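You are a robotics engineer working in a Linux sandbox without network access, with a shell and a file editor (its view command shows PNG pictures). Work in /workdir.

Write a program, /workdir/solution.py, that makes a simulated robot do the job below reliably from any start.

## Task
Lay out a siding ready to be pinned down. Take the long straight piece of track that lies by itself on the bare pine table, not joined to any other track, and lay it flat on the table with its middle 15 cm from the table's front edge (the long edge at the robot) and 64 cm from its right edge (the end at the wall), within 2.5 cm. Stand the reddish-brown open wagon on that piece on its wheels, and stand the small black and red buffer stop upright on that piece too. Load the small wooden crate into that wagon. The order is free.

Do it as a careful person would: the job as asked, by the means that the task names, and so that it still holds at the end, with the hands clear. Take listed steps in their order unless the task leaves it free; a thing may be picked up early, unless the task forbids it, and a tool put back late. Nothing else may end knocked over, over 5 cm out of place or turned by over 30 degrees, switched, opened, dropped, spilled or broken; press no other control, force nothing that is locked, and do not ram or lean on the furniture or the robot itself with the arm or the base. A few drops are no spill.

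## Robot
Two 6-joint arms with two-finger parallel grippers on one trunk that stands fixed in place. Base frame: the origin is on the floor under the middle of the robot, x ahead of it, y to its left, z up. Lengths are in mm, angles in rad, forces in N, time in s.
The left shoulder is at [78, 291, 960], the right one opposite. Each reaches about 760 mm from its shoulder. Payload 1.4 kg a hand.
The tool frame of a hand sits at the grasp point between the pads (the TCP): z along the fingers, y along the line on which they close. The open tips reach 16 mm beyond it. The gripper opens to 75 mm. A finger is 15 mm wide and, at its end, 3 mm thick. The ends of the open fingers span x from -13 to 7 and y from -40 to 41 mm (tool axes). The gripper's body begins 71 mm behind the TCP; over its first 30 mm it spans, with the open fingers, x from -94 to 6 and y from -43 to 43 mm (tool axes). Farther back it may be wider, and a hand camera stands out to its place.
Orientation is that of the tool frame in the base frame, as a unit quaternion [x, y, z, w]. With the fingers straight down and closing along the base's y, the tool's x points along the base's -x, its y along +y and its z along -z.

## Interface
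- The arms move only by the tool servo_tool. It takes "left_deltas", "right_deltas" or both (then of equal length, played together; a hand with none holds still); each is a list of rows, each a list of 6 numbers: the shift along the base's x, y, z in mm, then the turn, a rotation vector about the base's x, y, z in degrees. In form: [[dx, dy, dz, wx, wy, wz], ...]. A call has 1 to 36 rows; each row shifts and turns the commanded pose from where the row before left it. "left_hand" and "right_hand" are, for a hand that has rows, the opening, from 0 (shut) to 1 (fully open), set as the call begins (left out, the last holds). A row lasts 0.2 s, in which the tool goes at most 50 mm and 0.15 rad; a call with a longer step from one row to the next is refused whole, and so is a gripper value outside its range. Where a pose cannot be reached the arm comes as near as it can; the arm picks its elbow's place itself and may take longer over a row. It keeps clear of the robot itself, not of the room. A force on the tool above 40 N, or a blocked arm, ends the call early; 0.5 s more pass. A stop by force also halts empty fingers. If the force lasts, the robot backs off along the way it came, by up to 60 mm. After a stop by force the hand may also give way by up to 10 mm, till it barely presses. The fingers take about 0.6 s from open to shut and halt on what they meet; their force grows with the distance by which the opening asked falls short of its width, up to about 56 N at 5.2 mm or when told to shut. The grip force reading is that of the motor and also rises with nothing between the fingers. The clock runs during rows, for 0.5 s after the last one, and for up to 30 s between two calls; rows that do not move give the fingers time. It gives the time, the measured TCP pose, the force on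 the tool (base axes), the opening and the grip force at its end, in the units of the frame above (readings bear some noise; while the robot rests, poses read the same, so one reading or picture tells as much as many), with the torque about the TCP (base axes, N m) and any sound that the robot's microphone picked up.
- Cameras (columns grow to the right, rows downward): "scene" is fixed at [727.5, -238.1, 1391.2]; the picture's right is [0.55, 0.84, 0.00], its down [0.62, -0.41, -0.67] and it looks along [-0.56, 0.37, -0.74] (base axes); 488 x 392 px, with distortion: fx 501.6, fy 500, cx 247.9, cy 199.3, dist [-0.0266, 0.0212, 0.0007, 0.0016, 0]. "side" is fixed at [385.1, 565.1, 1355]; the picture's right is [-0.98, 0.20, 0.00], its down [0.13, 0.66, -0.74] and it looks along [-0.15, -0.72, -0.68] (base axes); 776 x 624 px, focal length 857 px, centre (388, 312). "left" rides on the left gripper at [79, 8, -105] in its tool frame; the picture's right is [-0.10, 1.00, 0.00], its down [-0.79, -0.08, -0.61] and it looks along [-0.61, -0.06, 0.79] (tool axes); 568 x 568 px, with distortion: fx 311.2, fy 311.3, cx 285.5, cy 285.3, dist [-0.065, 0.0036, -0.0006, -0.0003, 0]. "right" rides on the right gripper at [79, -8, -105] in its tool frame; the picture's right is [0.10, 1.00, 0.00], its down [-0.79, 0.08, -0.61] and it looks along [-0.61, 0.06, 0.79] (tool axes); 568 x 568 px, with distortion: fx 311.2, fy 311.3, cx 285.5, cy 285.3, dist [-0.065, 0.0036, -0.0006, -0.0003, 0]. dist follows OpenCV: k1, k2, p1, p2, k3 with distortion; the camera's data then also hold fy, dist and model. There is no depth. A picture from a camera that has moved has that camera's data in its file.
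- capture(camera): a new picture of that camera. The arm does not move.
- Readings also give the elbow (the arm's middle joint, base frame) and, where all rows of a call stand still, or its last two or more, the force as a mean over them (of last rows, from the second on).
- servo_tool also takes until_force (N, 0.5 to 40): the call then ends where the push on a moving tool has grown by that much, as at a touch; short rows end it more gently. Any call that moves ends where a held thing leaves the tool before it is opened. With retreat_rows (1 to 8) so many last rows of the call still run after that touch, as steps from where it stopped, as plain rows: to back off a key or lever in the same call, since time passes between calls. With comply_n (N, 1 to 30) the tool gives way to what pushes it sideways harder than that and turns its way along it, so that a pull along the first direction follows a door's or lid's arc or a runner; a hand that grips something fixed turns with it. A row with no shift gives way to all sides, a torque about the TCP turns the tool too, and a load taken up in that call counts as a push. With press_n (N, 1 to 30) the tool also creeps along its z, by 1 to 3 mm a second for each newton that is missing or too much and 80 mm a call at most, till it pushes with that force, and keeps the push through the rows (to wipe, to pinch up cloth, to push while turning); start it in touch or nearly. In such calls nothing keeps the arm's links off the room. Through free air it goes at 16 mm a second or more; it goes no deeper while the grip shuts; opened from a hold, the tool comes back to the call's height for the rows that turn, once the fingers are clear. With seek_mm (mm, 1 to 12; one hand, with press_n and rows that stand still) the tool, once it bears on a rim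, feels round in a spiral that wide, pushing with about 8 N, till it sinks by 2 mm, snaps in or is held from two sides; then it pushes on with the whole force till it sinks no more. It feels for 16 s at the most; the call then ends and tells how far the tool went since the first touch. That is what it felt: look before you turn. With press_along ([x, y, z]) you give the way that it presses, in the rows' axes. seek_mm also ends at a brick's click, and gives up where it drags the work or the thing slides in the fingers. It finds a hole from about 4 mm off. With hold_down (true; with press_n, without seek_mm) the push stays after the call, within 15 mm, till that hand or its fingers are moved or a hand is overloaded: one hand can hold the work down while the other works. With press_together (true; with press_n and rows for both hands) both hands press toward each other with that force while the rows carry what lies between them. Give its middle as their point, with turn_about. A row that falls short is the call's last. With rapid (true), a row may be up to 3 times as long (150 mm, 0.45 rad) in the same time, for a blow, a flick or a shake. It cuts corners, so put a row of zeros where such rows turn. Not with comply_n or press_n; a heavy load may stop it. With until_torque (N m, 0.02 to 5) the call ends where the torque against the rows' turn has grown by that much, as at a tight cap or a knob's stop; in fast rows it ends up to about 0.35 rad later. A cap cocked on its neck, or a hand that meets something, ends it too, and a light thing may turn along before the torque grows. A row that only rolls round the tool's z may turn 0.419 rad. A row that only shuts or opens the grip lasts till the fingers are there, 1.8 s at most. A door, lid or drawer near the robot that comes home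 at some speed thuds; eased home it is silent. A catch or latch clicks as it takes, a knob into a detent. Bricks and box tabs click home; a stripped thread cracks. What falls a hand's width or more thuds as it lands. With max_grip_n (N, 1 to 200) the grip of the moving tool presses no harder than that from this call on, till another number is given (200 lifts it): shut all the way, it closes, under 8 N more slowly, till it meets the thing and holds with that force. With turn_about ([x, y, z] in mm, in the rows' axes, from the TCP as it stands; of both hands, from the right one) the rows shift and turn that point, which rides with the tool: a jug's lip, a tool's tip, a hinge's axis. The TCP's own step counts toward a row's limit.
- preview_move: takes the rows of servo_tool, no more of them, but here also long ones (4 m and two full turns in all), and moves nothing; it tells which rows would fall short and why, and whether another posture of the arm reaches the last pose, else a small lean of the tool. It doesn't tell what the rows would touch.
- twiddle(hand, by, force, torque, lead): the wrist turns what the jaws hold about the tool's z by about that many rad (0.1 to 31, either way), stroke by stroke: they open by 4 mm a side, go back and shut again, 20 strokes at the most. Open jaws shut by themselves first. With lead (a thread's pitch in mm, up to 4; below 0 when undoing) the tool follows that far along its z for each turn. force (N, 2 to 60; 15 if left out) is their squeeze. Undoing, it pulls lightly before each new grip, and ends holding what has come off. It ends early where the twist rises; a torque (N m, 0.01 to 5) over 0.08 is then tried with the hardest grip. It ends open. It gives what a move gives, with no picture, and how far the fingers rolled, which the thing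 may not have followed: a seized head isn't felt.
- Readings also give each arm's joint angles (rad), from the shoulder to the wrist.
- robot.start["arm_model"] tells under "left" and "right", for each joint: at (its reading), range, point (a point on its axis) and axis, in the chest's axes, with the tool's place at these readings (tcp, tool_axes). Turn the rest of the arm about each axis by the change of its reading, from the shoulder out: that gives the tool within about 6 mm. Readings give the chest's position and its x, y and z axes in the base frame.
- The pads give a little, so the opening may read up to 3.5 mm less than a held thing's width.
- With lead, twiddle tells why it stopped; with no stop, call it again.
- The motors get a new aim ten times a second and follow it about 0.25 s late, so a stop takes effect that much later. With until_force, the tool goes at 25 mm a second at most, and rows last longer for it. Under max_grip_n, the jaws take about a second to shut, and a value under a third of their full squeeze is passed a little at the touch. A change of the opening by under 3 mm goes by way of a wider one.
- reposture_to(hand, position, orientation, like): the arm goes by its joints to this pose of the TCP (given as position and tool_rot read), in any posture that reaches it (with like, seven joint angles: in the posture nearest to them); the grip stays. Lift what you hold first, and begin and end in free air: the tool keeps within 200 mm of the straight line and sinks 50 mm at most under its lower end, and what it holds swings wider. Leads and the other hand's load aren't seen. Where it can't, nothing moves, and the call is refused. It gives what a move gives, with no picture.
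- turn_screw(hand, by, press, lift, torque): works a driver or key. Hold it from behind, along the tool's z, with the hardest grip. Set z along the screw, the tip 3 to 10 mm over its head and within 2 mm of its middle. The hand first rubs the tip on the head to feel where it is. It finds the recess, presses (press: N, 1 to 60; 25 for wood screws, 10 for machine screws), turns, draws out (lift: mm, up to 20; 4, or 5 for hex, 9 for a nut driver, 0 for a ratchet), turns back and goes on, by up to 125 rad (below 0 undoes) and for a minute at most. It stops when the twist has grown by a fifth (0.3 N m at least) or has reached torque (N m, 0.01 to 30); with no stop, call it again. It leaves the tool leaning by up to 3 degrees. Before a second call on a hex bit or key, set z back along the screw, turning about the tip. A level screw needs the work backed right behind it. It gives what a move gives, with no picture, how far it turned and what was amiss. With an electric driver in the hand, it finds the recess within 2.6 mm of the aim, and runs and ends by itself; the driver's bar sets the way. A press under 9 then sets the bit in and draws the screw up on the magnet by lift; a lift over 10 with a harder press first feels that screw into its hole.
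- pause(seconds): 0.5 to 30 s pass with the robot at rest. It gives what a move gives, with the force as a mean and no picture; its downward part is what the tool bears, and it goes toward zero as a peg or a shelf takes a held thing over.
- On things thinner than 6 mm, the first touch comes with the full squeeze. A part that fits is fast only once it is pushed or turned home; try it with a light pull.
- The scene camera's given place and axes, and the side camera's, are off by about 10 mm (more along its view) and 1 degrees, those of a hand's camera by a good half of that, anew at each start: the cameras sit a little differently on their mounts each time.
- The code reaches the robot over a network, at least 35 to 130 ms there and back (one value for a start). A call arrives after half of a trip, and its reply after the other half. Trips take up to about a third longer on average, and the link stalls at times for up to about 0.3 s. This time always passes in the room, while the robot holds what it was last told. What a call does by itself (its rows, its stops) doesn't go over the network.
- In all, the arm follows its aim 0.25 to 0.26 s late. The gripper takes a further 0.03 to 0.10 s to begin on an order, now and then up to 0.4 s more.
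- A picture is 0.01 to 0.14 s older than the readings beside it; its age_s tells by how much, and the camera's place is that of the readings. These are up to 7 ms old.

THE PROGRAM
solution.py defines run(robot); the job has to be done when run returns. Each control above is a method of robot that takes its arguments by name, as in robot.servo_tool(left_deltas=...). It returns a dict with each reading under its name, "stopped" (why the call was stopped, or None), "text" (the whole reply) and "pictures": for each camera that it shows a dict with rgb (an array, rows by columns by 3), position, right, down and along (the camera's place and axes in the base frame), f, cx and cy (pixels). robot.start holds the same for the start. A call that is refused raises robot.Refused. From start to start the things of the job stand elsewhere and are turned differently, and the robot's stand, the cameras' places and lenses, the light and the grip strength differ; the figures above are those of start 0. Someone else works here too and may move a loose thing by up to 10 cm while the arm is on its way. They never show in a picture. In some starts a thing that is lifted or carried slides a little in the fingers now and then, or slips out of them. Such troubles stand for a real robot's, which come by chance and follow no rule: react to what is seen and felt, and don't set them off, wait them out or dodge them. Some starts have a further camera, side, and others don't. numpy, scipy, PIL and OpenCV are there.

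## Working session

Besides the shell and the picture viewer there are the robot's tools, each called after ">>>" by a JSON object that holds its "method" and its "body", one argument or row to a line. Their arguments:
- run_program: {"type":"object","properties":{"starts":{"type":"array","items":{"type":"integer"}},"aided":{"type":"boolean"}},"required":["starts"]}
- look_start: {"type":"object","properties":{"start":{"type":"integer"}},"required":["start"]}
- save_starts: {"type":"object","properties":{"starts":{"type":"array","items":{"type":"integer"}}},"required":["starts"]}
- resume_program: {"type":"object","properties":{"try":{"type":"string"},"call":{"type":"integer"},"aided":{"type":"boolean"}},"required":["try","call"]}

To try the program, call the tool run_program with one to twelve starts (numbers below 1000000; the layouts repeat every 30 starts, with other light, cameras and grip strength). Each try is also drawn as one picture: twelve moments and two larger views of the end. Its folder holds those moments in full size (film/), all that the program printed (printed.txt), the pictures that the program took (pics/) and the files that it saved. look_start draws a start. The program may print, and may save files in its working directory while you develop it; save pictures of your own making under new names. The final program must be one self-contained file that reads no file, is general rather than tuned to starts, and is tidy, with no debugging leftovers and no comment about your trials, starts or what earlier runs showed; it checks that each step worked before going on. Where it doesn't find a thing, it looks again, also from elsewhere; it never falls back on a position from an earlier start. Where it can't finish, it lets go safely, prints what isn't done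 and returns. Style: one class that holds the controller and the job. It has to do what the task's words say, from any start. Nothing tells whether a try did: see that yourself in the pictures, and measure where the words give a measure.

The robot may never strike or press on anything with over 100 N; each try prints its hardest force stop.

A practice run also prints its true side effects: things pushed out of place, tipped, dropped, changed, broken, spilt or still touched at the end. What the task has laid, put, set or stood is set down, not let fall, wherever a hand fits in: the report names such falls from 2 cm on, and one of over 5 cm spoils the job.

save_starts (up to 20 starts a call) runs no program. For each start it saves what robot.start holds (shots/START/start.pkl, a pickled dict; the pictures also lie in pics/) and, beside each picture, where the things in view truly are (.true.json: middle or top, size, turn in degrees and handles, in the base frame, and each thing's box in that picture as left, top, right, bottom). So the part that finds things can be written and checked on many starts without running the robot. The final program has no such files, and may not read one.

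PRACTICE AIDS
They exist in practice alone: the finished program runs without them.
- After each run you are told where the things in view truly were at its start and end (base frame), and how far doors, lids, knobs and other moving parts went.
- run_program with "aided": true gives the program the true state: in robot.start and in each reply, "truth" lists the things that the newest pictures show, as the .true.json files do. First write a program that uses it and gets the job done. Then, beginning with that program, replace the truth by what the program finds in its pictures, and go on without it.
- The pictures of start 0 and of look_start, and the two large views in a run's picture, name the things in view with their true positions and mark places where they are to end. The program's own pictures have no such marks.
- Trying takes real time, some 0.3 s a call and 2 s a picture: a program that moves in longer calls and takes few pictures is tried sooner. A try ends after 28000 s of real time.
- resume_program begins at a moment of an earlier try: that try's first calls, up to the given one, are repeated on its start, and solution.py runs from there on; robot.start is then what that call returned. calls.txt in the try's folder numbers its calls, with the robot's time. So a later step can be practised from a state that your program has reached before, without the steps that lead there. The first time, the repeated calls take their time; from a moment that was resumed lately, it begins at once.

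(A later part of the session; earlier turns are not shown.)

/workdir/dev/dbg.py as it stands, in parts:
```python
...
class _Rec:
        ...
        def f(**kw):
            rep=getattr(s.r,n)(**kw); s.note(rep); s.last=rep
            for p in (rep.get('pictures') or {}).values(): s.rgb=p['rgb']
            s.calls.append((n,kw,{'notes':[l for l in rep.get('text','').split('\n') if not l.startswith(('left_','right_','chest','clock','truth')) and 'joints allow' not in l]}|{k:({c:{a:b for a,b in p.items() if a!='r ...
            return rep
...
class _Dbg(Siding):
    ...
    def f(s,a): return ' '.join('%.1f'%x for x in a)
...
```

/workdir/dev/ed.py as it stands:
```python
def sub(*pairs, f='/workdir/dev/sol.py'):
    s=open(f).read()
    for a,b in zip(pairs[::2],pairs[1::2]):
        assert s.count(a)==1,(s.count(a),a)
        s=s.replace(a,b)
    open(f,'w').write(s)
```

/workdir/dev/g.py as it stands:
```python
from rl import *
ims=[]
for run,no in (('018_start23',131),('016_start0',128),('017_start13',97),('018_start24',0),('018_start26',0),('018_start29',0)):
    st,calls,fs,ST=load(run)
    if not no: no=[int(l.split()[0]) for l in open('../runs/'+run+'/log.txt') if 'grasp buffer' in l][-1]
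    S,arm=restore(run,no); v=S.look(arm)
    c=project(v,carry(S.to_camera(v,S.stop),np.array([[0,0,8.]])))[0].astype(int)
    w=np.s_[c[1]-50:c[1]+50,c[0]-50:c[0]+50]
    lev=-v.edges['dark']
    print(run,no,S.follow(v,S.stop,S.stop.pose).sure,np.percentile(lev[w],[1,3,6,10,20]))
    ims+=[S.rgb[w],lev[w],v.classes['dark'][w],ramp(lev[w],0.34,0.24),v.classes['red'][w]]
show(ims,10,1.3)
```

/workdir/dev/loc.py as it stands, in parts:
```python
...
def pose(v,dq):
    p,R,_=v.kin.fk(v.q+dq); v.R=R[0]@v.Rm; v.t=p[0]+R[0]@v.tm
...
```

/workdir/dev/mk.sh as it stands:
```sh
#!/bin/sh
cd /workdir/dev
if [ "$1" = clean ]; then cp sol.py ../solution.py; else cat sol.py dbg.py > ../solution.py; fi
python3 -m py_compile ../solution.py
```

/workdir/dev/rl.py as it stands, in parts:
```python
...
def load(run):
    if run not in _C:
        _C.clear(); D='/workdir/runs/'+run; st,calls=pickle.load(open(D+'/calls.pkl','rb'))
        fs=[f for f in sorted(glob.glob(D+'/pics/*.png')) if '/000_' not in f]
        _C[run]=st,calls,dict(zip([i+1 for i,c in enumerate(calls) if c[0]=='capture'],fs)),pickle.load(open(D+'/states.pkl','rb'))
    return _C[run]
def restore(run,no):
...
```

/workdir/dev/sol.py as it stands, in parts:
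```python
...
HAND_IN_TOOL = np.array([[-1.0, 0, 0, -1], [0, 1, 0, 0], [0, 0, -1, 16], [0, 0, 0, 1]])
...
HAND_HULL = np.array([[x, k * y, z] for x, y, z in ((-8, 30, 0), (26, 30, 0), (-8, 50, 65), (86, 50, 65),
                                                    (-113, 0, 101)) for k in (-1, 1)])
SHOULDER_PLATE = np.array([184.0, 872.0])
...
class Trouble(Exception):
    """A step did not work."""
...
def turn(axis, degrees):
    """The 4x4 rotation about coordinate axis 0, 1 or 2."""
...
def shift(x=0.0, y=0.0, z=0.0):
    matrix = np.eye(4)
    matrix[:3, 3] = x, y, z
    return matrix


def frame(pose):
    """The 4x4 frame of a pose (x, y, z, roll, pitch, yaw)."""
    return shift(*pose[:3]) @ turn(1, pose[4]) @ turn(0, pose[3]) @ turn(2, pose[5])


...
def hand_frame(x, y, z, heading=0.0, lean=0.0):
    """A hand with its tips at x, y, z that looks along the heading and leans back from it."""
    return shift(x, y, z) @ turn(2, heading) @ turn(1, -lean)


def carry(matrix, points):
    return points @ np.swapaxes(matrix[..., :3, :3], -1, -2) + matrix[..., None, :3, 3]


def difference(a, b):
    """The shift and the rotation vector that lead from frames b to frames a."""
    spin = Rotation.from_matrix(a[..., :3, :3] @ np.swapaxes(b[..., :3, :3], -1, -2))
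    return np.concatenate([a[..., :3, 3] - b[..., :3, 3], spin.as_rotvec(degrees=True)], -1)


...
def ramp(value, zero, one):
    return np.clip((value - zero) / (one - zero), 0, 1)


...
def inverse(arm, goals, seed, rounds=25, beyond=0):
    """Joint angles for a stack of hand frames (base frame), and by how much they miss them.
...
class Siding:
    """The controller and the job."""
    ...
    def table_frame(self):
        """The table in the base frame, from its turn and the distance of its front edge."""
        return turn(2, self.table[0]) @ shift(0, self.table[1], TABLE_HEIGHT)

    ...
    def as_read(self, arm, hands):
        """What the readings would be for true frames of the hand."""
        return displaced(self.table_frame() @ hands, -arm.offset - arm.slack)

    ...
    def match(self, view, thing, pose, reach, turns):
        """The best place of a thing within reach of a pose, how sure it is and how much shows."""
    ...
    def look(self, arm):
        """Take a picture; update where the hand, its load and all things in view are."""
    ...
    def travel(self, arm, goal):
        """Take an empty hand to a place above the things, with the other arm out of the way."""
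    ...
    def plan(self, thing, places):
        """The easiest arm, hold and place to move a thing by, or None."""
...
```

View /workdir/m.png

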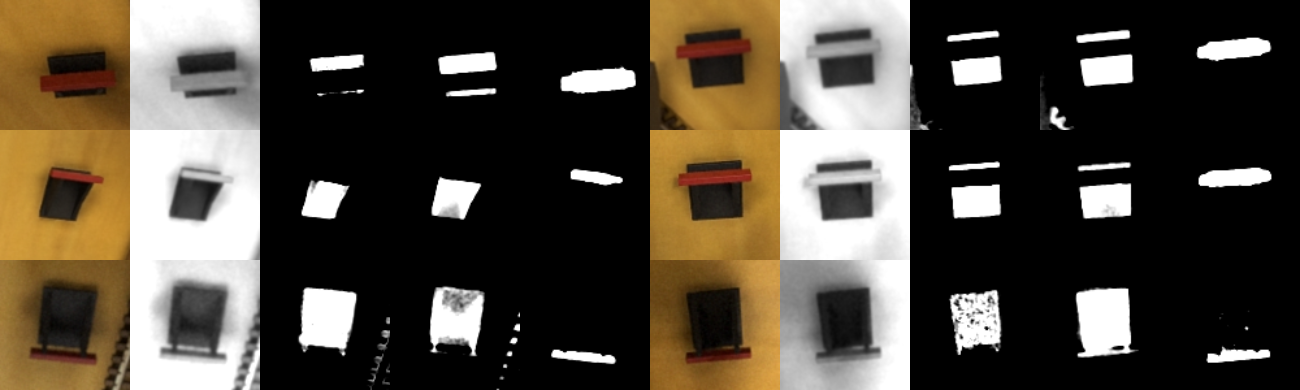

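```bash
cd /workdir/dev && cat > p.py <<'EOF'
from ed import sub
sub('''                   dark=ramp(grey, 0.3, 0.55) * ramp(level, 0.6, 0.4) * ramp(red, 0.2, 0.05),
''','''                   dark=np.maximum(ramp(grey, 0.3, 0.55) * ramp(level, 0.6, 0.4) * ramp(red, 0.2, 0.05),
                                   ramp(level, 0.32, 0.22)),
''',
"return self.match(view, thing, pose, 14, np.arange","return self.match(view, thing, pose, 22, np.arange",
'''                thing.known = False
                raise Trouble(f"the {thing.name} is not where it was")''','''                thing.known = False
                plan.arm.failed.append(frame(thing.pose) @ plan.hold)
                raise Trouble(f"the {thing.name} is not where it was")''',
'''(height == above and not seen):
''','''(height == above and not seen):
                    arm.failed.append(goal)
''')
EOF
python3 p.py; python3 g.py; python3 t6.py 20; cat > g2.py <<'EOF'
from rl import *
st,calls,fs,ST=load('018_start20'); no=max(ST); S,arm=restore('018_start20',no); S.look(arm)
print(S.table,S.stop.pose,carry(S.table_frame(),S.stop.pose[None,:3]),S.left.offset,S.right.offset,S.left.limits.T)
for arm in S.arms:
  for heading in (0,180):
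    for lean in (-30,-20,-10,0,8,16,24,32,39):
        h=(frame(S.stop.pose)@hand_frame(-12.4,0,8.5+6*abs(np.sin(np.radians(lean))),heading,lean))[None]
        j=arm.home*[1,1,1,1,1,0]; o=''
        for g,r in ((S.table_frame()@h,22),(S.table_frame()@shift(z=45)@h,6),(S.as_read(arm,shift(z=45)@h),6),(S.as_read(arm,h),6)):
            j,m=inverse(arm,g,j,r); sp=np.minimum(j-arm.limits[:,0],arm.limits[:,1]-j)[0]
            o+=' | m%.1f sp%.0f(%d) cl%.0f'%(m[0],sp.min(),sp.argmin(),(carry(g,HAND_HULL)[...,::2]-SHOULDER_PLATE).max(-1).min(-1)[0])
        print(arm.name[0],heading,lean,o,j[0].round(0))
EOF
python3 g2.py
```

```text
018_start23 131 0.7020580853226055 [0.1  0.14 0.2  0.43 0.54]
016_start0 128 0.7821319315913442 [0.15 0.16 0.18 0.23 0.48]
017_start13 97 0.8168464287472721 [0.14 0.19 0.23 0.49 0.88]
018_start24 147 0.7802175941732972 [0.17 0.2  0.21 0.25 0.81]
018_start26 136 0.6129022521874499 [0.14 0.18 0.2  0.24 0.37]
018_start29 122 0.6848647893785655 [0.05 0.06 0.08 0.11 0.31]
20 wa>:l c2 l0 g20 | cr>:l c4 l24 g20 | tr:r c2 l0 g20 | wa:l c2 l0 g20 | FAIL buffer stop 5s
[-44.72 132.32] [ 68.58 105.19   0.     0.     0.   148.35] [[215.85 120.51 750.  ]] [1.34 3.41 0.52 2.49 0.96 0.38] [-3.2  -3.39  1.64  1.89 -1.49 -1.93] [[-141.  -81.   26.  -81.    9. -111.]
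 [ 166.  111.  168.   81.  171.  111.]]
l 0 -30  | m38.4 sp0(5) cl-39 | m38.4 sp0(5) cl-39 | m38.8 sp0(5) cl-41 | m38.8 sp0(5) cl-41 [ 11.  21. 168. -21.  56. 111.]
l 0 -20  | m50.1 sp0(5) cl-38 | m50.1 sp0(5) cl-35 | m50.0 sp0(5) cl-41 | m50.0 sp0(5) cl-41 [ 15.  14. 163.  -6.  63. 111.]
l 0 -10  | m63.2 sp0(5) cl-36 | m63.2 sp0(5) cl-18 | m62.9 sp0(5) cl-25 | m62.9 sp0(5) cl-39 [ 18.  12. 158.   6.  71. 111.]
l 0 0  | m77.4 sp0(5) cl-34 | m77.4 sp0(5) cl-4 | m76.8 sp0(5) cl-10 | m76.8 sp0(5) cl-37 [ 21.  12. 152.  16.  77. 111.]
l 0 8  | m89.4 sp0(5) cl-32 | m89.4 sp0(5) cl-4 | m88.6 sp0(5) cl-6 | m88.6 sp0(5) cl-35 [ 24.  14. 146.  23.  82. 111.]
l 0 16  | m101.7 sp0(5) cl-26 | m101.7 sp0(5) cl-7 | m100.8 sp0(5) cl-8 | m100.8 sp0(5) cl-31 [ 26.  16. 141.  30.  87. 111.]
l 0 24  | m114.3 sp0(5) cl-17 | m114.3 sp0(5) cl-6 | m113.3 sp0(5) cl-9 | m113.3 sp0(5) cl-22 [ 29.  19. 136.  36.  91. 111.]
l 0 32  | m127.0 sp0(5) cl-10 | m127.0 sp0(5) cl-4 | m126.0 sp0(5) cl-8 | m126.0 sp0(5) cl-14 [ 31.  23. 130.  42.  95. 111.]
l 0 39  | m138.3 sp0(5) cl-5 | m138.3 sp0(5) cl-3 | m137.2 sp0(5) cl-6 | m137.2 sp0(5) cl-9 [ 33.  26. 125.  47.  99. 111.]
l 180 -30  | m0.0 sp19(3) cl-8 | m0.0 sp11(3) cl-5 | m0.0 sp14(3) cl-7 | m0.0 sp22(3) cl-11 [ 60.  47. 100.  59.  98. -15.]
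l 180 -20  | m0.0 sp30(3) cl-10 | m0.0 sp22(3) cl-3 | m0.0 sp25(3) cl-5 | m0.0 sp33(3) cl-14 [ 58.  38. 111.  48.  96. -17.]
l 180 -10  | m0.0 sp42(3) cl-13 | m0.0 sp32(3) cl-2 | m0.0 sp35(3) cl-5 | m0.0 sp45(3) cl-17 [ 57.  29. 122.  36.  93. -19.]
l 180 0  | m0.0 sp38(2) cl-16 | m0.0 sp41(2) cl-4 | m0.0 sp39(2) cl-7 | m0.0 sp36(2) cl-19 [ 55.  21. 132.  24.  90. -22.]
l 180 8  | m0.0 sp30(2) cl-18 | m0.0 sp34(2) cl-4 | m0.0 sp31(2) cl-8 | m0.0 sp28(2) cl-21 [ 53.  15. 140.  15.  86. -24.]
l 180 16  | m0.0 sp22(2) cl-20 | m0.0 sp26(2) cl-7 | m0.0 sp24(2) cl-10 | m0.0 sp20(2) cl-23 [ 50.  10. 148.   5.  82. -25.]
l 180 24  | m0.0 sp15(2) cl-22 | m0.0 sp19(2) cl-10 | m0.0 sp17(2) cl-14 | m0.0 sp12(2) cl-25 [ 47.   6. 156.  -5.  78. -27.]
l 180 32  | m0.0 sp8(2) cl-24 | m0.0 sp12(2) cl-14 | m0.0 sp10(2) cl-19 | m0.0 sp5(2) cl-27 [ 43.   4. 163. -17.  72. -29.]
l 180 39  | m0.0 sp2(2) cl-25 | m0.0 sp6(2) cl-19 | m0.0 sp4(2) cl-24 | m0.2 sp0(2) cl-28 [ 39.   5. 168. -28.  67. -30.]
r 0 -30  | m7.4 sp0(3) cl-39 | m8.8 sp0(3) cl-39 | m9.7 sp0(3) cl-37 | m8.3 sp0(3) cl-37 [ 76.  76.  35.  81. 104. -26.]
r 0 -20  | m2.9 sp0(3) cl-38 | m4.3 sp0(3) cl-35 | m5.2 sp0(3) cl-36 | m3.8 sp0(3) cl-36 [ 75.  75.  35.  81. 100. -29.]
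r 0 -10  | m0.0 sp8(3) cl-36 | m0.1 sp1(3) cl-18 | m1.0 sp0(3) cl-21 | m0.1 sp3(3) cl-34 [ 73.  73.  39.  78.  95. -32.]
r 0 0  | m0.0 sp26(3) cl-34 | m0.0 sp19(3) cl-4 | m0.0 sp15(3) cl-6 | m0.0 sp22(3) cl-31 [ 71.  59.  63.  59.  90. -34.]
r 0 8  | m0.0 sp38(3) cl-32 | m0.0 sp31(3) cl-4 | m0.0 sp27(3) cl-3 | m0.0 sp34(3) cl-28 [ 70.  52.  77.  47.  85. -36.]
r 0 16  | m0.0 sp50(3) cl-26 | m0.0 sp42(3) cl-7 | m0.0 sp38(3) cl-1 | m0.0 sp45(3) cl-25 [ 68.  46.  88.  36.  80. -37.]
r 0 24  | m0.0 sp61(3) cl-17 | m0.0 sp53(3) cl-6 | m0.0 sp48(3) cl1 | m0.0 sp56(3) cl-18 [ 65.  41.  98.  25.  75. -38.]
r 0 32  | m0.0 sp57(2) cl-10 | m0.0 sp60(2) cl-4 | m0.0 sp59(3) cl3 | m0.0 sp60(4) cl-11 [ 63.  37. 106.  13.  69. -38.]
r 0 39  | m0.0 sp50(2) cl-5 | m0.0 sp53(2) cl-3 | m0.0 sp55(4) cl5 | m0.0 sp55(2) cl-6 [ 61.  35. 113.   3.  64. -38.]
r 180 -30  | m64.3 sp0(5) cl-8 | m64.3 sp0(5) cl-5 | m57.2 sp0(5) cl-1 | m57.2 sp0(5) cl-1 [ 48.  43. 108.  20.  60. 111.]
r 180 -20  | m69.5 sp0(5) cl-10 | m69.5 sp0(5) cl-3 | m62.6 sp0(5) cl-2 | m62.6 sp0(5) cl-4 [ 51.  43. 103.  30.  68. 111.]
r 180 -10  | m76.7 sp0(5) cl-13 | m76.7 sp0(5) cl-2 | m69.9 sp0(5) cl-2 | m69.9 sp0(5) cl-7 [ 53.  45.  96.  39.  75. 111.]
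r 180 0  | m85.6 sp0(5) cl-16 | m85.6 sp0(5) cl-4 | m78.8 sp0(5) cl-4 | m78.8 sp0(5) cl-10 [ 56.  48.  88.  48.  82. 111.]
r 180 8  | m93.7 sp0(5) cl-18 | m93.7 sp0(5) cl-4 | m87.0 sp0(5) cl-5 | m87.0 sp0(5) cl-12 [ 58.  51.  80.  56.  88. 111.]
r 180 16  | m102.5 sp0(5) cl-20 | m102.5 sp0(5) cl-7 | m95.9 sp0(5) cl-7 | m95.9 sp0(5) cl-15 [ 60.  54.  72.  63.  93. 111.]
r 180 24  | m111.9 sp0(5) cl-22 | m111.9 sp0(5) cl-10 | m105.4 sp0(5) cl-11 | m105.4 sp0(5) cl-17 [ 62.  59.  63.  72.  98. 111.]
r 180 32  | m121.9 sp0(5) cl-24 | m121.9 sp0(3) cl-14 | m115.5 sp0(3) cl-15 | m115.4 sp0(5) cl-19 [ 63.  65.  53.  80. 103. 111.]
r 180 39  | m130.9 sp0(3) cl-25 | m131.0 sp0(3) cl-19 | m124.7 sp0(3) cl-20 | m124.6 sp0(3) cl-21 [ 65.  65.  51.  81. 107. 111.]
```

```bash
cd /workdir/dev && grep -l preview_move *.py; cat > e6.py <<'EOF'

def run(robot):
    S=Siding(robot); out=[]
    S.table[:]=-45,140
    for arm,other in ((S.left,S.right),(S.right,S.left)):
        S.travel(arm,np.linalg.inv(S.table_frame())@hand_frame(330,121,880,-76 if arm is S.left else 104,0))
        for heading,lean,roll,z in ((-76,0,0,759),(-76,-20,0,761),(-76,20,0,761),(-76,0,10,759),(-76,0,-10,759),(-76,0,0,804),(-90,0,0,759),(0,0,0,759),(0,-20,0,759),(180,0,0,759),(180,-20,0,759),(180,20,0,759)) if arm is S.left else ((104,0,0,759),(104,24,0,761),(104,39,0,763),(104,24,10,761),(104,24,-10,761),(104,24,0,806),(90,0,0,759),(90,24,0,759)):
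            T=np.linalg.inv(HAND_IN_TOOL)
            g=hand_frame(340,121,z,heading,lean)@turn(0,roll)
            rows=[difference(g@T,arm.reading@T).tolist()]+[[-5,0,0,0,0,0]]*34
            r=robot.preview_move(**{arm.name+'_deltas':rows})
            out.append('%s h%d l%d r%d z%d: %s'%(arm.name[0],heading,lean,roll,z,r['text'][:900]))
    open('log.txt','w').write('\n'.join(out))
EOF
cat sol.py e6.py > ../solution.py
```

```text
e4.py
```

>>> {"method": "run_program", "body": {
  "starts": [20],
  "aided": true
}}

```text
start 20: the program ran to its end; ended at 22 s after 24 calls; force stops 0; side effects: none; picture: runs/019_start20/film.png
truly, at the start (base frame, mm): long straight track middle [339.0, -42.0, 752.0], turned -45.0 degrees; open wagon middle [390.0, 86.0, 766.0], turned 69.0 degrees; buffer stop middle [217.0, 131.0, 759.0], turned 104.0 degrees; model crate middle [472.0, -58.0, 758.0], turned -26.0 degrees; brown wagon bed top [390.0, 86.0, 767.0], turned 69.0 degrees; curved track middle [451.0, 270.0, 762.0], turned -22.0 degrees; pin hammer middle [677.0, 402.0, 768.0], turned -21.0 degrees; long straight track middle [185.0, 468.0, 762.0], turned -45.0 degrees; track tester middle [718.0, -39.0, 758.0], turned -31.0 degrees; speed knob middle [747.0, -218.0, 804.0], turned to 0.0 degrees (shut 0.0, open 270.0); power track middle [778.0, 259.0, 764.0], turned 22.0 degrees; train controller middle [764.0, -226.0, 773.0], turned -45.0 degrees
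truly, at the end (base frame, mm): long straight track middle [339.0, -42.0, 752.0], turned -45.0 degrees; open wagon middle [390.0, 86.0, 766.0], turned 69.0 degrees; buffer stop middle [217.0, 131.0, 759.0], turned 104.0 degrees; model crate middle [472.0, -58.0, 758.0], turned -26.0 degrees; brown wagon bed top [390.0, 86.0, 767.0], turned 69.0 degrees; long straight track middle [185.0, 468.0, 762.0], turned -45.0 degrees; curved track middle [451.0, 270.0, 762.0], turned -22.0 degrees; model locomotive middle [111.0, 542.0, 791.0], turned -45.0 degrees; pin hammer middle [677.0, 402.0, 768.0], turned -21.0 degrees
truly, parts that move: speed knob turns from 0 (shut) to 270 (open) degrees: 0 at the start, 0 to 0 on the way, 0 at the end
```

```bash
cd /workdir && dev/mk.sh; head -c 1000 runs/019_start20/log.txt; echo; echo; cut -c1-230 runs/019_start20/log.txt | head -50
```

```text
l h-76 l0 r0 z759: left hand would fall short: row 24, 25, 26, 27, 28, 29, 30, 31, 32, 33, 34, 35 (row 24: the arm would meet the robot's body; short by 3.0 mm and 0.0 rad; no clear posture reaches the last pose from here)
l h-76 l-20 r0 z761: left hand would fall short: row 26, 27, 28, 29, 30, 31, 32, 33, 34, 35 (row 26: the arm would meet the robot's body; short by 7.0 mm and 0.0 rad; no clear posture reaches the last pose from here)
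l h-76 l20 r0 z761: left hand would fall short: row 23, 24, 25, 26, 27, 28, 29, 30, 31, 32, 33, 34, 35 (row 23: the arm would meet the robot's body; short by 4.0 mm and 0.0 rad; no clear posture reaches the last pose from here)
l h-76 l0 r10 z759: left hand would fall short: row 22, 23, 24, 25, 26, 27, 28, 29, 30, 31, 32, 33, 34, 35 (row 22: the arm would meet the robot's body; short by 5.0 mm and 0.0 rad; no clear posture reaches the last pose from here)
l h-76 l0 r-10 z759: left hand would fall short: row 27, 28, 29, 30, 31, 32, 33, 34, 35 (row 27: the

l h-76 l0 r0 z759: left hand would fall short: row 24, 25, 26, 27, 28, 29, 30, 31, 32, 33, 34, 35 (row 24: the arm would meet the robot's body; short by 3.0 mm and 0.0 rad; no clear posture reaches the last pose from here)
l h-76 l-20 r0 z761: left hand would fall short: row 26, 27, 28, 29, 30, 31, 32, 33, 34, 35 (row 26: the arm would meet the robot's body; short by 7.0 mm and 0.0 rad; no clear posture reaches the last pose from here)
l h-76 l20 r0 z761: left hand would fall short: row 23, 24, 25, 26, 27, 28, 29, 30, 31, 32, 33, 34, 35 (row 23: the arm would meet the robot's body; short by 4.0 mm and 0.0 rad; no clear posture reaches the last pose from here)
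l h-76 l0 r10 z759: left hand would fall short: row 22, 23, 24, 25, 26, 27, 28, 29, 30, 31, 32, 33, 34, 35 (row 22: the arm would meet the robot's body; short by 5.0 mm and 0.0 rad; no clear posture reaches the last pose from here
l h-76 l0 r-10 z759: left hand would fall short: row 27, 28, 29, 30, 31, 32, 33, 34, 35 (row 27: the arm would meet the robot's body; short by 5.0 mm and 0.0 rad; no clear posture reaches the last pose from here)
l h-76 l0 r0 z804: left hand would fall short: row 26, 27, 28, 29, 30, 31, 32, 33, 34, 35 (row 26: the arm would meet the robot's body; short by 5.0 mm and 0.0 rad; no clear posture reaches the last pose from here)
l h-90 l0 r0 z759: left hand would fall short: row 24, 25, 26, 27, 28, 29, 30, 31, 32, 33, 34, 35 (row 24: the arm would meet the robot's body; short by 5.0 mm and 0.0 rad; no clear posture reaches the last pose from here)
l h0 l0 r0 z759: left hand would fall short: row 35 (row 35: the arm would meet the robot's body; short by 4.0 mm and 0.0 rad; no clear posture reaches the last pose from here; it does with the tool turned by [-0.192, 0.192, 0.0] 
l h0 l-20 r0 z759: every row is in reach
l h180 l0 r0 z759: left hand would fall short: row 1, 2, 3, 4, 5, 6, 7, 8, 9, 10, 11, 12, 13, 14, 15, 16, 17, 18, 19, 20, 21, 22, 23, 24, 25, 26, 27, 28, 29, 30, 31, 32, 33, 34, 35 (row 1: joint 6 at its end (1 is at the shoulder)
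l h180 l-20 r0 z759: left hand would fall short: row 1, 2, 3, 4, 5, 6, 7, 8, 9, 10, 11, 12, 13, 14, 15, 16, 17, 18, 19, 20, 21, 22, 23, 24, 25, 26, 27, 28, 29, 30, 31, 32, 33, 34, 35 (row 1: joint 6 at its end (1 is at the shoulde
l h180 l20 r0 z759: left hand would fall short: row 1, 2, 3, 4, 5, 6, 7, 8, 9, 10, 11, 12, 13, 14, 15, 16, 17, 18, 19, 20, 21, 22, 23, 24, 25, 26, 27, 28, 29, 30, 31, 32, 33, 34, 35 (row 1: joint 6 at its end (1 is at the shoulder
r h104 l0 r0 z759: right hand would fall short: row 1, 20, 21, 22, 23, 24, 25, 26, 27, 28, 29, 30, 31, 32, 33, 34, 35 (row 1: the arm can't take that pose from this posture; short by 11.0 mm and 0.017 rad; no clear posture reaches
r h104 l24 r0 z761: right hand would fall short: row 22, 23, 24, 25, 26, 27, 28, 29, 30, 31, 32, 33, 34, 35 (row 22: the arm would meet the robot's body; short by 6.0 mm and 0.0 rad; no clear posture reaches the last pose from her
r h104 l39 r0 z763: right hand would fall short: row 24, 25, 26, 27, 28, 29, 30, 31, 32, 33, 34, 35 (row 24: the arm would meet the robot's body; short by 4.0 mm and 0.0 rad; no clear posture reaches the last pose from here)
r h104 l24 r10 z761: right hand would fall short: row 25, 26, 27, 28, 29, 30, 31, 32, 33, 34, 35 (row 25: the arm would meet the robot's body; short by 3.0 mm and 0.0 rad; no clear posture reaches the last pose from here)
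r h104 l24 r-10 z761: right hand would fall short: row 19, 20, 21, 22, 23, 24, 25, 26, 27, 28, 29, 30, 31, 32, 33, 34, 35 (row 19: the arm would meet the robot's body; short by 4.0 mm and 0.0 rad; no clear posture reaches the last
r h104 l24 r0 z806: right hand would fall short: row 26, 27, 28, 29, 30, 31, 32, 33, 34, 35 (row 26: the arm would meet the robot's body; short by 6.0 mm and 0.0 rad; no clear posture reaches the last pose from here)
r h90 l0 r0 z759: right hand would fall short: row 1, 2, 3, 24, 25, 26, 27, 28, 29, 30, 31, 32, 33, 34, 35 (row 1: the arm can't take that pose from this posture; short by 31.0 mm and 0.07 rad; no clear posture reaches the last po
r h90 l24 r0 z759: right hand would fall short: row 24, 25, 26, 27, 28, 29, 30, 31, 32, 33, 34, 35 (row 24: the arm would meet the robot's body; short by 6.0 mm and 0.0 rad; no clear posture reaches the last pose from here)
```

```bash
cd /workdir/dev && cat > g.py <<'EOF'
from sol import *
D=[(-76,0,0,759,228),(-76,-20,0,761,222),(-76,20,0,761,234),(-76,0,10,759,240),(-76,0,-10,759,215),(-76,0,0,804,220),(-90,0,0,759,230),(0,0,0,759,174),(104,24,0,761,241),(104,39,0,763,229),(104,24,10,761,223),(104,24,-10,761,254),(104,24,0,806,221),(90,24,0,759,231)]
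for h,l,r,z,x in D:
    g=hand_frame(x,121,z,h,l)@turn(0,r); P=carry(g,HAND_HULL)
    c=(P[:,::2]-SHOULDER_PLATE).max(-1); print(h,l,r,z,x,'clear %.0f'%c.min(),HAND_HULL[c.argmin()],P[c.argmin()].round(0))
EOF
python3 g.py; head -30 e4.py
```

```text
-76 0 0 759 228 clear -6 [ -8 -50  65] [178. 117. 824.]
-76 -20 0 761 222 clear -7 [ -8 -50  65] [177.  95. 825.]
-76 20 0 761 234 clear -6 [ -8 -50  65] [178. 138. 819.]
-76 0 10 759 240 clear -5 [ -8 -50  65] [179. 114. 814.]
-76 0 -10 759 215 clear -8 [ -8 -50  65] [176. 120. 832.]
-76 0 0 804 220 clear -3 [ -8 -50  65] [170. 117. 869.]
-90 0 0 759 230 clear -4 [ -8 -50  65] [180. 129. 824.]
0 0 0 759 174 clear -18 [ -8 -30   0] [166.  91. 759.]
104 24 0 761 241 clear -4 [86 50 65] [180. 159. 855.]
104 39 0 763 229 clear -4 [86 50 65] [174. 134. 868.]
104 24 10 761 223 clear -10 [86 50 65] [174. 159. 862.]
104 24 -10 761 254 clear -2 [86 50 65] [182. 161. 847.]
104 24 0 806 221 clear -3 [-8 50 65] [181.  76. 862.]
90 24 0 759 231 clear -3 [-8 50 65] [181.  87. 815.]
import pickle,re
def run(robot):
    S=Siding(robot); out=[]
    for arm in S.arms:
        other=S.right if arm is S.left else S.left
        S.table[:]=-45,150; S.park(other); arm.parked=False
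        B=np.linalg.inv(S.table_frame())
        S.move(arm,B@hand_frame(330,100 if arm is S.left else -50,900,0,0))
        for y in (-200,-100,0,100,200,300):
            if (arm is S.left and y<-50) or (arm is S.right and y>150): continue
            for rel in (-100,-50,0,50,100):
                for lean,z in ((0,765),(24,765),(0,830),(0,910)):
                    sy=291 if arm is S.left else -291
                    hd=np.degrees(np.arctan2(y-sy,200))+rel
                    H=[arm.reading,hand_frame(330,y,830,hd,lean),hand_frame(330,y,z,hd,lean),hand_frame(80,y,z,hd,lean)]
                    T=np.array(H)@np.linalg.inv(HAND_IN_TOOL)
                    r=robot.preview_move(**{arm.name+'_deltas':difference(T[1:],T[:-1]).tolist()})
                    out.append((arm.name,y,hd,lean,z,{k:v for k,v in r.items() if k!='pictures'}))
    pickle.dump((robot.start,out),open('prev.pkl','wb')); print(out[3][-1])
```

```bash
cd /workdir/dev && wc -l sol.py && sed -n 1,330p sol.py
```

```text
1311 sol.py
"""Lay out a siding: track to its place, wagon and buffer stop on it, crate into the wagon.

Lengths are in mm, angles in degrees. Two frames are used throughout:
  table frame: x along the front edge to the right, y from that edge inward, z up from the top;
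  hand frame: origin between the fingertips, x the way the camera looks, y along the closing
  line, z up the fingers.
The arms' readings are some degrees off, so each picture of a hand camera is first fitted to the
straight lines of the table. That tells where the hand truly is; the things are then measured in
the same picture.
"""
import cv2
import numpy as np
from scipy.spatial.transform import Rotation

GOAL_FROM_FRONT, GOAL_FROM_RIGHT = 150.0, 640.0
TABLE_HEIGHT, TOP_THICKNESS, BOARD_HEIGHT = 750.0, 30.0, 10.0
RAIL_HEIGHT, HALF_GAUGE, BED_HEIGHT = 5.2, 8.75, 17.0
TRACK_END = 167.0
BED_SIZE = np.array([32.0, 13.0])
FULL_GAP, HOVER, MIDDLE_EYE, HIGH_EYE = 75.0, 55.0, 165.0, 220.0
PARKING = dict(left=(230, 430, 950, 20, 6), right=(230, -430, 950, -20, 6))
READING_ERROR = np.array([6.0, 6.0, 4.0, 3.0, 3.0, 3.0])
READING_DRIFT = np.array([4.0, 4.0, 3.0, 0.6, 0.6, 0.5])
JOINTS, LEAST_ELBOW = [0, 1, 3, 4, 5, 6], 26.0
JOINT_PLAY = np.array([0.1, 0.5, 0.3, 0.25, 0.25, 0.22])
HAND_IN_TOOL = np.array([[-1.0, 0, 0, -1], [0, 1, 0, 0], [0, 0, -1, 16], [0, 0, 0, 1]])
FINGER_TIP = np.array([[-5.7, -0.2, 0.2], [-6.1, 2.3, 0.2], [5.5, -0.15, -0.2], [5.5, 1.6, 0],
                       [-6, 7, 25.9], [-6.2, 0, 26.3], [26.2, 0.35, 22.3]])
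FINGER_ROOT = np.array([[-6, 7, 26], [-6, 0, 26], [26, 0, 22], [-6.5, 25, 63], [-6.5, 25, 78],
                        [-6.5, 0, 78], [65, 0, 56]])
HAND_HULL = np.array([[x, k * y, z] for x, y, z in ((-8, 30, 0), (26, 30, 0), (-8, 50, 65), (86, 50, 65),
                                                    (-113, 0, 101)) for k in (-1, 1)])
SHOULDER_PLATE = np.array([184.0, 872.0])
EDGE_CONTRAST = dict(red=0.08, grey=0.07, tan=0.07, dark=0.06, solid=0.06, seam=0.04, rail=0.03,
                     blue=0.05, unyellow=0.035)
ON_TABLE = np.array([1.0, 1, 0, 0, 0, 1])


class Trouble(Exception):
    """A step did not work."""


class Record:
    """Named values."""

    def __init__(self, **values):
        self.__dict__.update(values)


# ---------------------------------------------------------------- geometry

def turn(axis, degrees):
    """The 4x4 rotation about coordinate axis 0, 1 or 2."""
    i, j = (axis + 1) % 3, (axis + 2) % 3
    matrix = np.eye(4)
    matrix[i, i] = matrix[j, j] = np.cos(np.radians(degrees))
    matrix[j, i] = np.sin(np.radians(degrees))
    matrix[i, j] = -matrix[j, i]
    return matrix


def shift(x=0.0, y=0.0, z=0.0):
    matrix = np.eye(4)
    matrix[:3, 3] = x, y, z
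    return matrix


def frame(pose):
    """The 4x4 frame of a pose (x, y, z, roll, pitch, yaw)."""
    return shift(*pose[:3]) @ turn(1, pose[4]) @ turn(0, pose[3]) @ turn(2, pose[5])


def pose_of(matrix):
    yaw, roll, pitch = Rotation.from_matrix(matrix[:3, :3]).as_euler("zxy", degrees=True)
    return np.r_[matrix[:3, 3], roll, pitch, yaw]


def hand_frame(x, y, z, heading=0.0, lean=0.0):
    """A hand with its tips at x, y, z that looks along the heading and leans back from it."""
    return shift(x, y, z) @ turn(2, heading) @ turn(1, -lean)


def carry(matrix, points):
    return points @ np.swapaxes(matrix[..., :3, :3], -1, -2) + matrix[..., None, :3, 3]


def difference(a, b):
    """The shift and the rotation vector that lead from frames b to frames a."""
    spin = Rotation.from_matrix(a[..., :3, :3] @ np.swapaxes(b[..., :3, :3], -1, -2))
    return np.concatenate([a[..., :3, 3] - b[..., :3, 3], spin.as_rotvec(degrees=True)], -1)


def displaced(frames, by):
    """Frames shifted, and turned about their own origins, by such a difference."""
    frames = frames.copy()
    frames[..., :3, 3] += by[:3]
    frames[..., :3, :3] = cv2.Rodrigues(np.radians(by[3:]))[0] @ frames[..., :3, :3]
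    return frames


def box(x0, x1, y0, y1, z0, z1):
    return np.array([[x, y, z] for x in (x0, x1) for y in (y0, y1) for z in (z0, z1)], float)


def wrap(angle, period=360.0):
    return (angle + period / 2) % period - period / 2


def ramp(value, zero, one):
    return np.clip((value - zero) / (one - zero), 0, 1)


def finger(points, gap, side):
    return (points + [0, gap / 2, 0]) * [1, side, 1]


def adjust(blocks, residuals, scale):
    """Robust Gauss-Newton in place. A block is (values, their prior means, their prior spreads)."""
    free = [(values, i, np.broadcast_to(mean, values.shape)[i], spread[i])
            for values, mean, spread in blocks for i in np.flatnonzero(spread)]
    for _ in range(3):
        error, slopes = residuals(), []
        for values, i, _, spread in free:
            values[i] += 1e-3 * spread
            slopes.append((residuals() - error) / 1e-3)
            values[i] -= 1e-3 * spread
        slopes = np.array(slopes)
        weighted = slopes * 0.25 / (1 + (error / scale) ** 2)
        pull = [(values[i] - mean) / spread for values, i, mean, spread in free]
        steps = np.linalg.solve(weighted @ slopes.T + np.eye(len(free)), weighted @ error + pull)
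        for (values, i, _, spread), step in zip(free, steps):
            values[i] -= step * spread


# ---------------------------------------------------------------- kinematics

def make_arm(start, name):
    model, chest = start["arm_model"][name], np.array(start["chest position"], float)
    axes = np.array(model["axis"])[JOINTS]
    axes /= np.linalg.norm(axes, axis=1)[:, None]
    points = np.array(model["point"])[JOINTS] + chest
    twists = np.zeros((6, 4, 4))
    twists[:, :3, :3] = np.cross(np.eye(3), axes[:, None])
    twists[:, :3, 3] = np.cross(points, axes)
    tool = shift(*(model["tcp"] + chest))
    tool[:3, :3] = Rotation.from_matrix(np.array(model["tool_axes"]).T).as_matrix()
    picture = start["pictures"][name]
    camera = shift(*picture["position"])
    camera[:3, :3] = Rotation.from_matrix(
        np.array([picture[axis] for axis in ("right", "down", "along")]).T).as_matrix()
    limits = np.degrees(model["range"])[JOINTS] + [7, -7]
    limits[2, 0] = LEAST_ELBOW
    return Record(name=name, axes=axes, points=points, twists=twists, rest=tool @ HAND_IN_TOOL,
                  home=np.degrees(model["at"])[JOINTS], limits=limits,
                  mount=np.linalg.inv(read_hand(start, name)) @ camera, mount_error=np.zeros(6),
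                  offset=np.zeros(6), slack=np.zeros(6), side=np.zeros(6), looked_from=None,
                  joints=None, reading=None, gap=FULL_GAP, load=None, parked=False, failed=[])


def read_hand(reply, name):
    tool = shift(*reply[name + "_position"])
    tool[:3, :3] = Rotation.from_quat(reply[name + "_tool_rot"]).as_matrix()
    return tool @ HAND_IN_TOOL


def forward(arm, joints):
    """The hand's frames (base frame) for rows of joint angles, and the frames of the links."""
    angle = np.radians(joints - arm.home)[..., None, None]
    steps = np.eye(4) + np.sin(angle) * arm.twists + (1 - np.cos(angle)) * (arm.twists @ arm.twists)
    for i in range(1, 6):
        steps[..., i, :, :] = steps[..., i - 1, :, :] @ steps[..., i, :, :]
    return steps[..., 5, :, :] @ arm.rest, steps


def inverse(arm, goals, seed, rounds=25, beyond=0):
    """Joint angles for a stack of hand frames (base frame), and by how much they miss them.

    The joints keep clear of their ends; where that hinders, the hand leans to keep its place.
    """
    low, high = (arm.limits + [-beyond, beyond]).T
    joints = np.clip(np.broadcast_to(seed, (len(goals), 6)), low, high)
    for _ in range(rounds):
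        hands, links = forward(arm, joints)
        axes = np.einsum("njab,jb->nja", links[..., :3, :3], arm.axes)
        points = np.einsum("njab,jb->nja", links[..., :3, :3], arm.points) + links[..., :3, 3]
        weight = 3.5 * np.eye(3) - 3.0 * axes[:, 1, :, None] * axes[:, 1, None, :]
        error = difference(goals, hands)
        error[:, 3:] = (weight @ error[:, 3:, None])[..., 0]
        slopes = np.dstack([np.radians(np.cross(axes, hands[:, None, :3, 3] - points)), axes @ weight])
        normal, pull = slopes @ slopes.transpose(0, 2, 1) + 0.02 * np.eye(6), slopes @ error[..., None]
        for _ in range(3):
            step = np.linalg.solve(normal, pull)[..., 0]
            allowed = np.clip(joints + step, low, high) - joints
            excess = np.abs(allowed - step)
            stiff = 1e6 * (excess >= np.maximum(excess.max(1, keepdims=True), 0.01))
            if not stiff.any():
                break
            normal, pull = normal + stiff[..., None] * np.eye(6), pull + (stiff * allowed)[..., None]
        joints = joints + allowed / np.maximum(1, np.abs(allowed).max(1) / 20)[:, None]
    return joints, np.linalg.norm(error, axis=1)


# ---------------------------------------------------------------- pictures

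def project(view, points):
    """Pixels of points given in the camera's frame."""
    depth = np.maximum(points[..., 2], 1.0)
    x, y = points[..., 0] / depth, points[..., 1] / depth
    r2 = np.minimum(x * x + y * y, 3.0)
    k1, k2, p1, p2, k3 = view.dist
    gain, near = 1 + r2 * (k1 + r2 * (k2 + r2 * k3)), r2 < 3
    return np.stack([x * gain + near * (2 * p1 * x * y + p2 * (r2 + 2 * x * x)),
                     y * gain + near * (2 * p2 * x * y + p1 * (r2 + 2 * y * y))],
                    -1) * view.focal + view.centre


def sample(image, pixels, outside=0.0):
    """The image at a two-dimensional array of pixels."""
    return cv2.remap(image, np.clip(pixels, -1e4, 1e4).astype(np.float32), None, cv2.INTER_LINEAR,
                     borderMode=cv2.BORDER_CONSTANT, borderValue=outside)


def fill(image, points, value=1):
    hull = cv2.convexHull(np.rint(np.clip(points, -5e3, 5e3) * 16).astype(np.int32))
    cv2.fillConvexPoly(image, hull, value, shift=4)


def grow(mask, radius):
    return cv2.dilate(mask, cv2.getStructuringElement(cv2.MORPH_ELLIPSE, (2 * radius + 1,) * 2))


def colour_maps(rgb):
    """Maps to find edges in and maps of colour classes, all relative to the pine in the picture."""
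    smooth = cv2.GaussianBlur(rgb.astype(np.float32), (0, 0), 0.7) + 5
    red, grey = np.log(smooth[..., 0] / smooth[..., 1]), np.log(smooth[..., 2] / smooth[..., 1])
    pine = (grey < min(-0.55, np.percentile(grey, 5) + 0.4)) & (red > 0.05) & (smooth[..., 0] > 45)
    if pine.sum() < 500:
        raise Trouble("the table is not in the picture")
    red, grey = red - np.median(red[pine]), grey - np.median(grey[pine])
    light = smooth / np.median(smooth[..., 0][pine])
    tan, level, blue = grey + 2.5 * red, light[..., 0], light[..., 2].copy()
    edges = dict(red=red, grey=grey, tan=tan, dark=-level, seam=-np.log(smooth[..., 1]),
                 rail=blue, blue=blue, unyellow=blue - light[..., 1],
                 solid=cv2.morphologyEx(-level, cv2.MORPH_CLOSE, np.ones((9, 9))))
    glare = cv2.blur(np.where(grey < 0.45, tan, 0), (9, 9))
    glare = np.clip(cv2.morphologyEx(glare, cv2.MORPH_OPEN, np.ones((71, 71))), -0.1, 0.2)
    stripes = 1 - level / cv2.morphologyEx(level, cv2.MORPH_CLOSE, np.ones((13, 13)))
    bare = ramp(np.maximum(tan, grey) - glare, 0.32, 0.12)
    classes = dict(red=ramp(tan, 0.9, 1.3) * ramp(red, 0.1, 0.25),
                   dark=np.maximum(ramp(grey, 0.3, 0.55) * ramp(level, 0.6, 0.4) * ramp(red, 0.2, 0.05),
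                                   ramp(level, 0.32, 0.22)),
                   tan=ramp(tan - glare, 0.1, 0.28) * ramp(tan, 0.75, 0.55) * ramp(red, -0.2, -0.1)
                   * ramp(level, 0.12, 0.2),
                   pine=bare, sleepers=np.maximum(1 - bare, ramp(stripes, 0.1, 0.3)))
    return edges, classes


def probe(view, to_camera, a, b, kind, radius, hidden):
    """Look for the edge a-b up to radius pixels beside its expected place.

    A step has its high side on the right of a-b, seen from the camera. Gives the points of a-b
    that were found, their pixels and the normals there, or None.
    """
    points = a + np.linspace(0, 1, 400)[:, None] * (b - a)
    seen = carry(to_camera, points)
    pixels = project(view, seen)
    inside = (seen[:, 2] > 20) & (pixels > 4).all(1) & (pixels < view.size - 5).all(1)
    points, pixels = points[inside], pixels[inside]
    if len(points) < 3:
        return None
    along = np.gradient(pixels, axis=0)
    pace = np.linalg.norm(along, axis=1) + 1e-9
    length = np.cumsum(pace)
    if length[-1] < 2.5:
        return None
    inset = min(2, length[-1] / 3)
    stations = np.linspace(inset, length[-1] - inset, max(3, int(length[-1] / 3)))
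    chosen = np.searchsorted(length, stations)
    points, pixels, along = points[chosen], pixels[chosen], (along / pace[:, None])[chosen]
    normal = along[:, ::-1] * [1, -1]
    offsets = np.arange(-radius - 3, radius + 3.01, 0.5)
    grid = pixels[:, None] + normal[:, None] * offsets[:, None]
    profile = sum(sample(view.edges[kind], grid + along[:, None] * k, np.nan) for k in (-1, 0, 1)) / 3
    if kind in ("seam", "rail"):
        response = profile[:, 6:-6] - (profile[:, :-12] + profile[:, 12:]) / 2
        strength = profile[:, 6:-6] - np.maximum(profile[:, :-12], profile[:, 12:])
    else:
        response = strength = profile[:, 4:-8] - profile[:, 8:-4]
    offsets, rows = offsets[6:-6], np.arange(len(points))
    blind = np.isnan(response) | (sample(hidden, grid[:, 6:-6]) > 0)
    response, strength = np.where(blind, 0, response), np.where(blind, 0, strength)
    middle = np.zeros(len(rows))
    if radius > 3:
        ends, share = np.arange(0, len(offsets), 2), np.linspace(0, 1, len(rows))
        paths = np.rint(ends[:, None, None] * (1 - share) + ends[:, None] * share).astype(int)
        paths = paths.reshape(-1, len(rows))
        votes = cv2.blur(ramp(strength, 0, 3 * EDGE_CONTRAST[kind]).astype(np.float32), (3, 1))
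        far = (offsets[paths[:, 0]] ** 2 + offsets[paths[:, -1]] ** 2) / radius ** 2
        middle = offsets[paths[(votes[rows, paths].sum(1) * (1 - 0.1 * far)).argmax()]]
    away = np.abs(offsets - middle[:, None]) / 3
    peak = np.clip((response * np.exp(-away ** 2 / 2) * (away <= 1)).argmax(1), 1, len(offsets) - 2)
    for _ in range(2):
        uphill = np.argmax([response[rows, peak + k] for k in (-1, 0, 1)], axis=0) - 1
        peak = np.clip(peak + uphill, 1, len(offsets) - 2)
    before, top, after = (response[rows, peak + k] for k in (-1, 0, 1))
    good = ((strength[rows, peak] > EDGE_CONTRAST[kind]) & (top >= np.maximum(before, after))
            & ~blind[rows, peak - 1] & ~blind[rows, peak + 1])
    if good.sum() < max(2, 0.35 * (~blind[rows, peak]).sum()):
        return None
    found = offsets[peak] + 0.25 * (after - before) / np.maximum(2 * top - before - after, 1e-6)
    return points[good], (pixels + normal * found[:, None])[good], normal[good]


def outline(view, to_camera, corners):
    """The edges of a convex part that bound it in the picture, as pairs of corner numbers."""
    pixels = project(view, carry(to_camera, corners))
    hull = cv2.convexHull(pixels.astype(np.float32), returnPoints=False)[:, 0]
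    return list(zip(hull, np.roll(hull, -1)))


# ---------------------------------------------------------------- the things

def make_body(name, lines=(), parts=(), **more):
    """Lines are (from, to, kind of edge); parts are (corners of a convex piece, its colour)."""
    lines = [(np.array(a, float), np.array(b, float), kind) for a, b, kind in lines]
    return Record(name=name, lines=lines, parts=parts, pose=np.zeros(6), held=False, known=False,
                  placed=False, **more)


def make_things():
```

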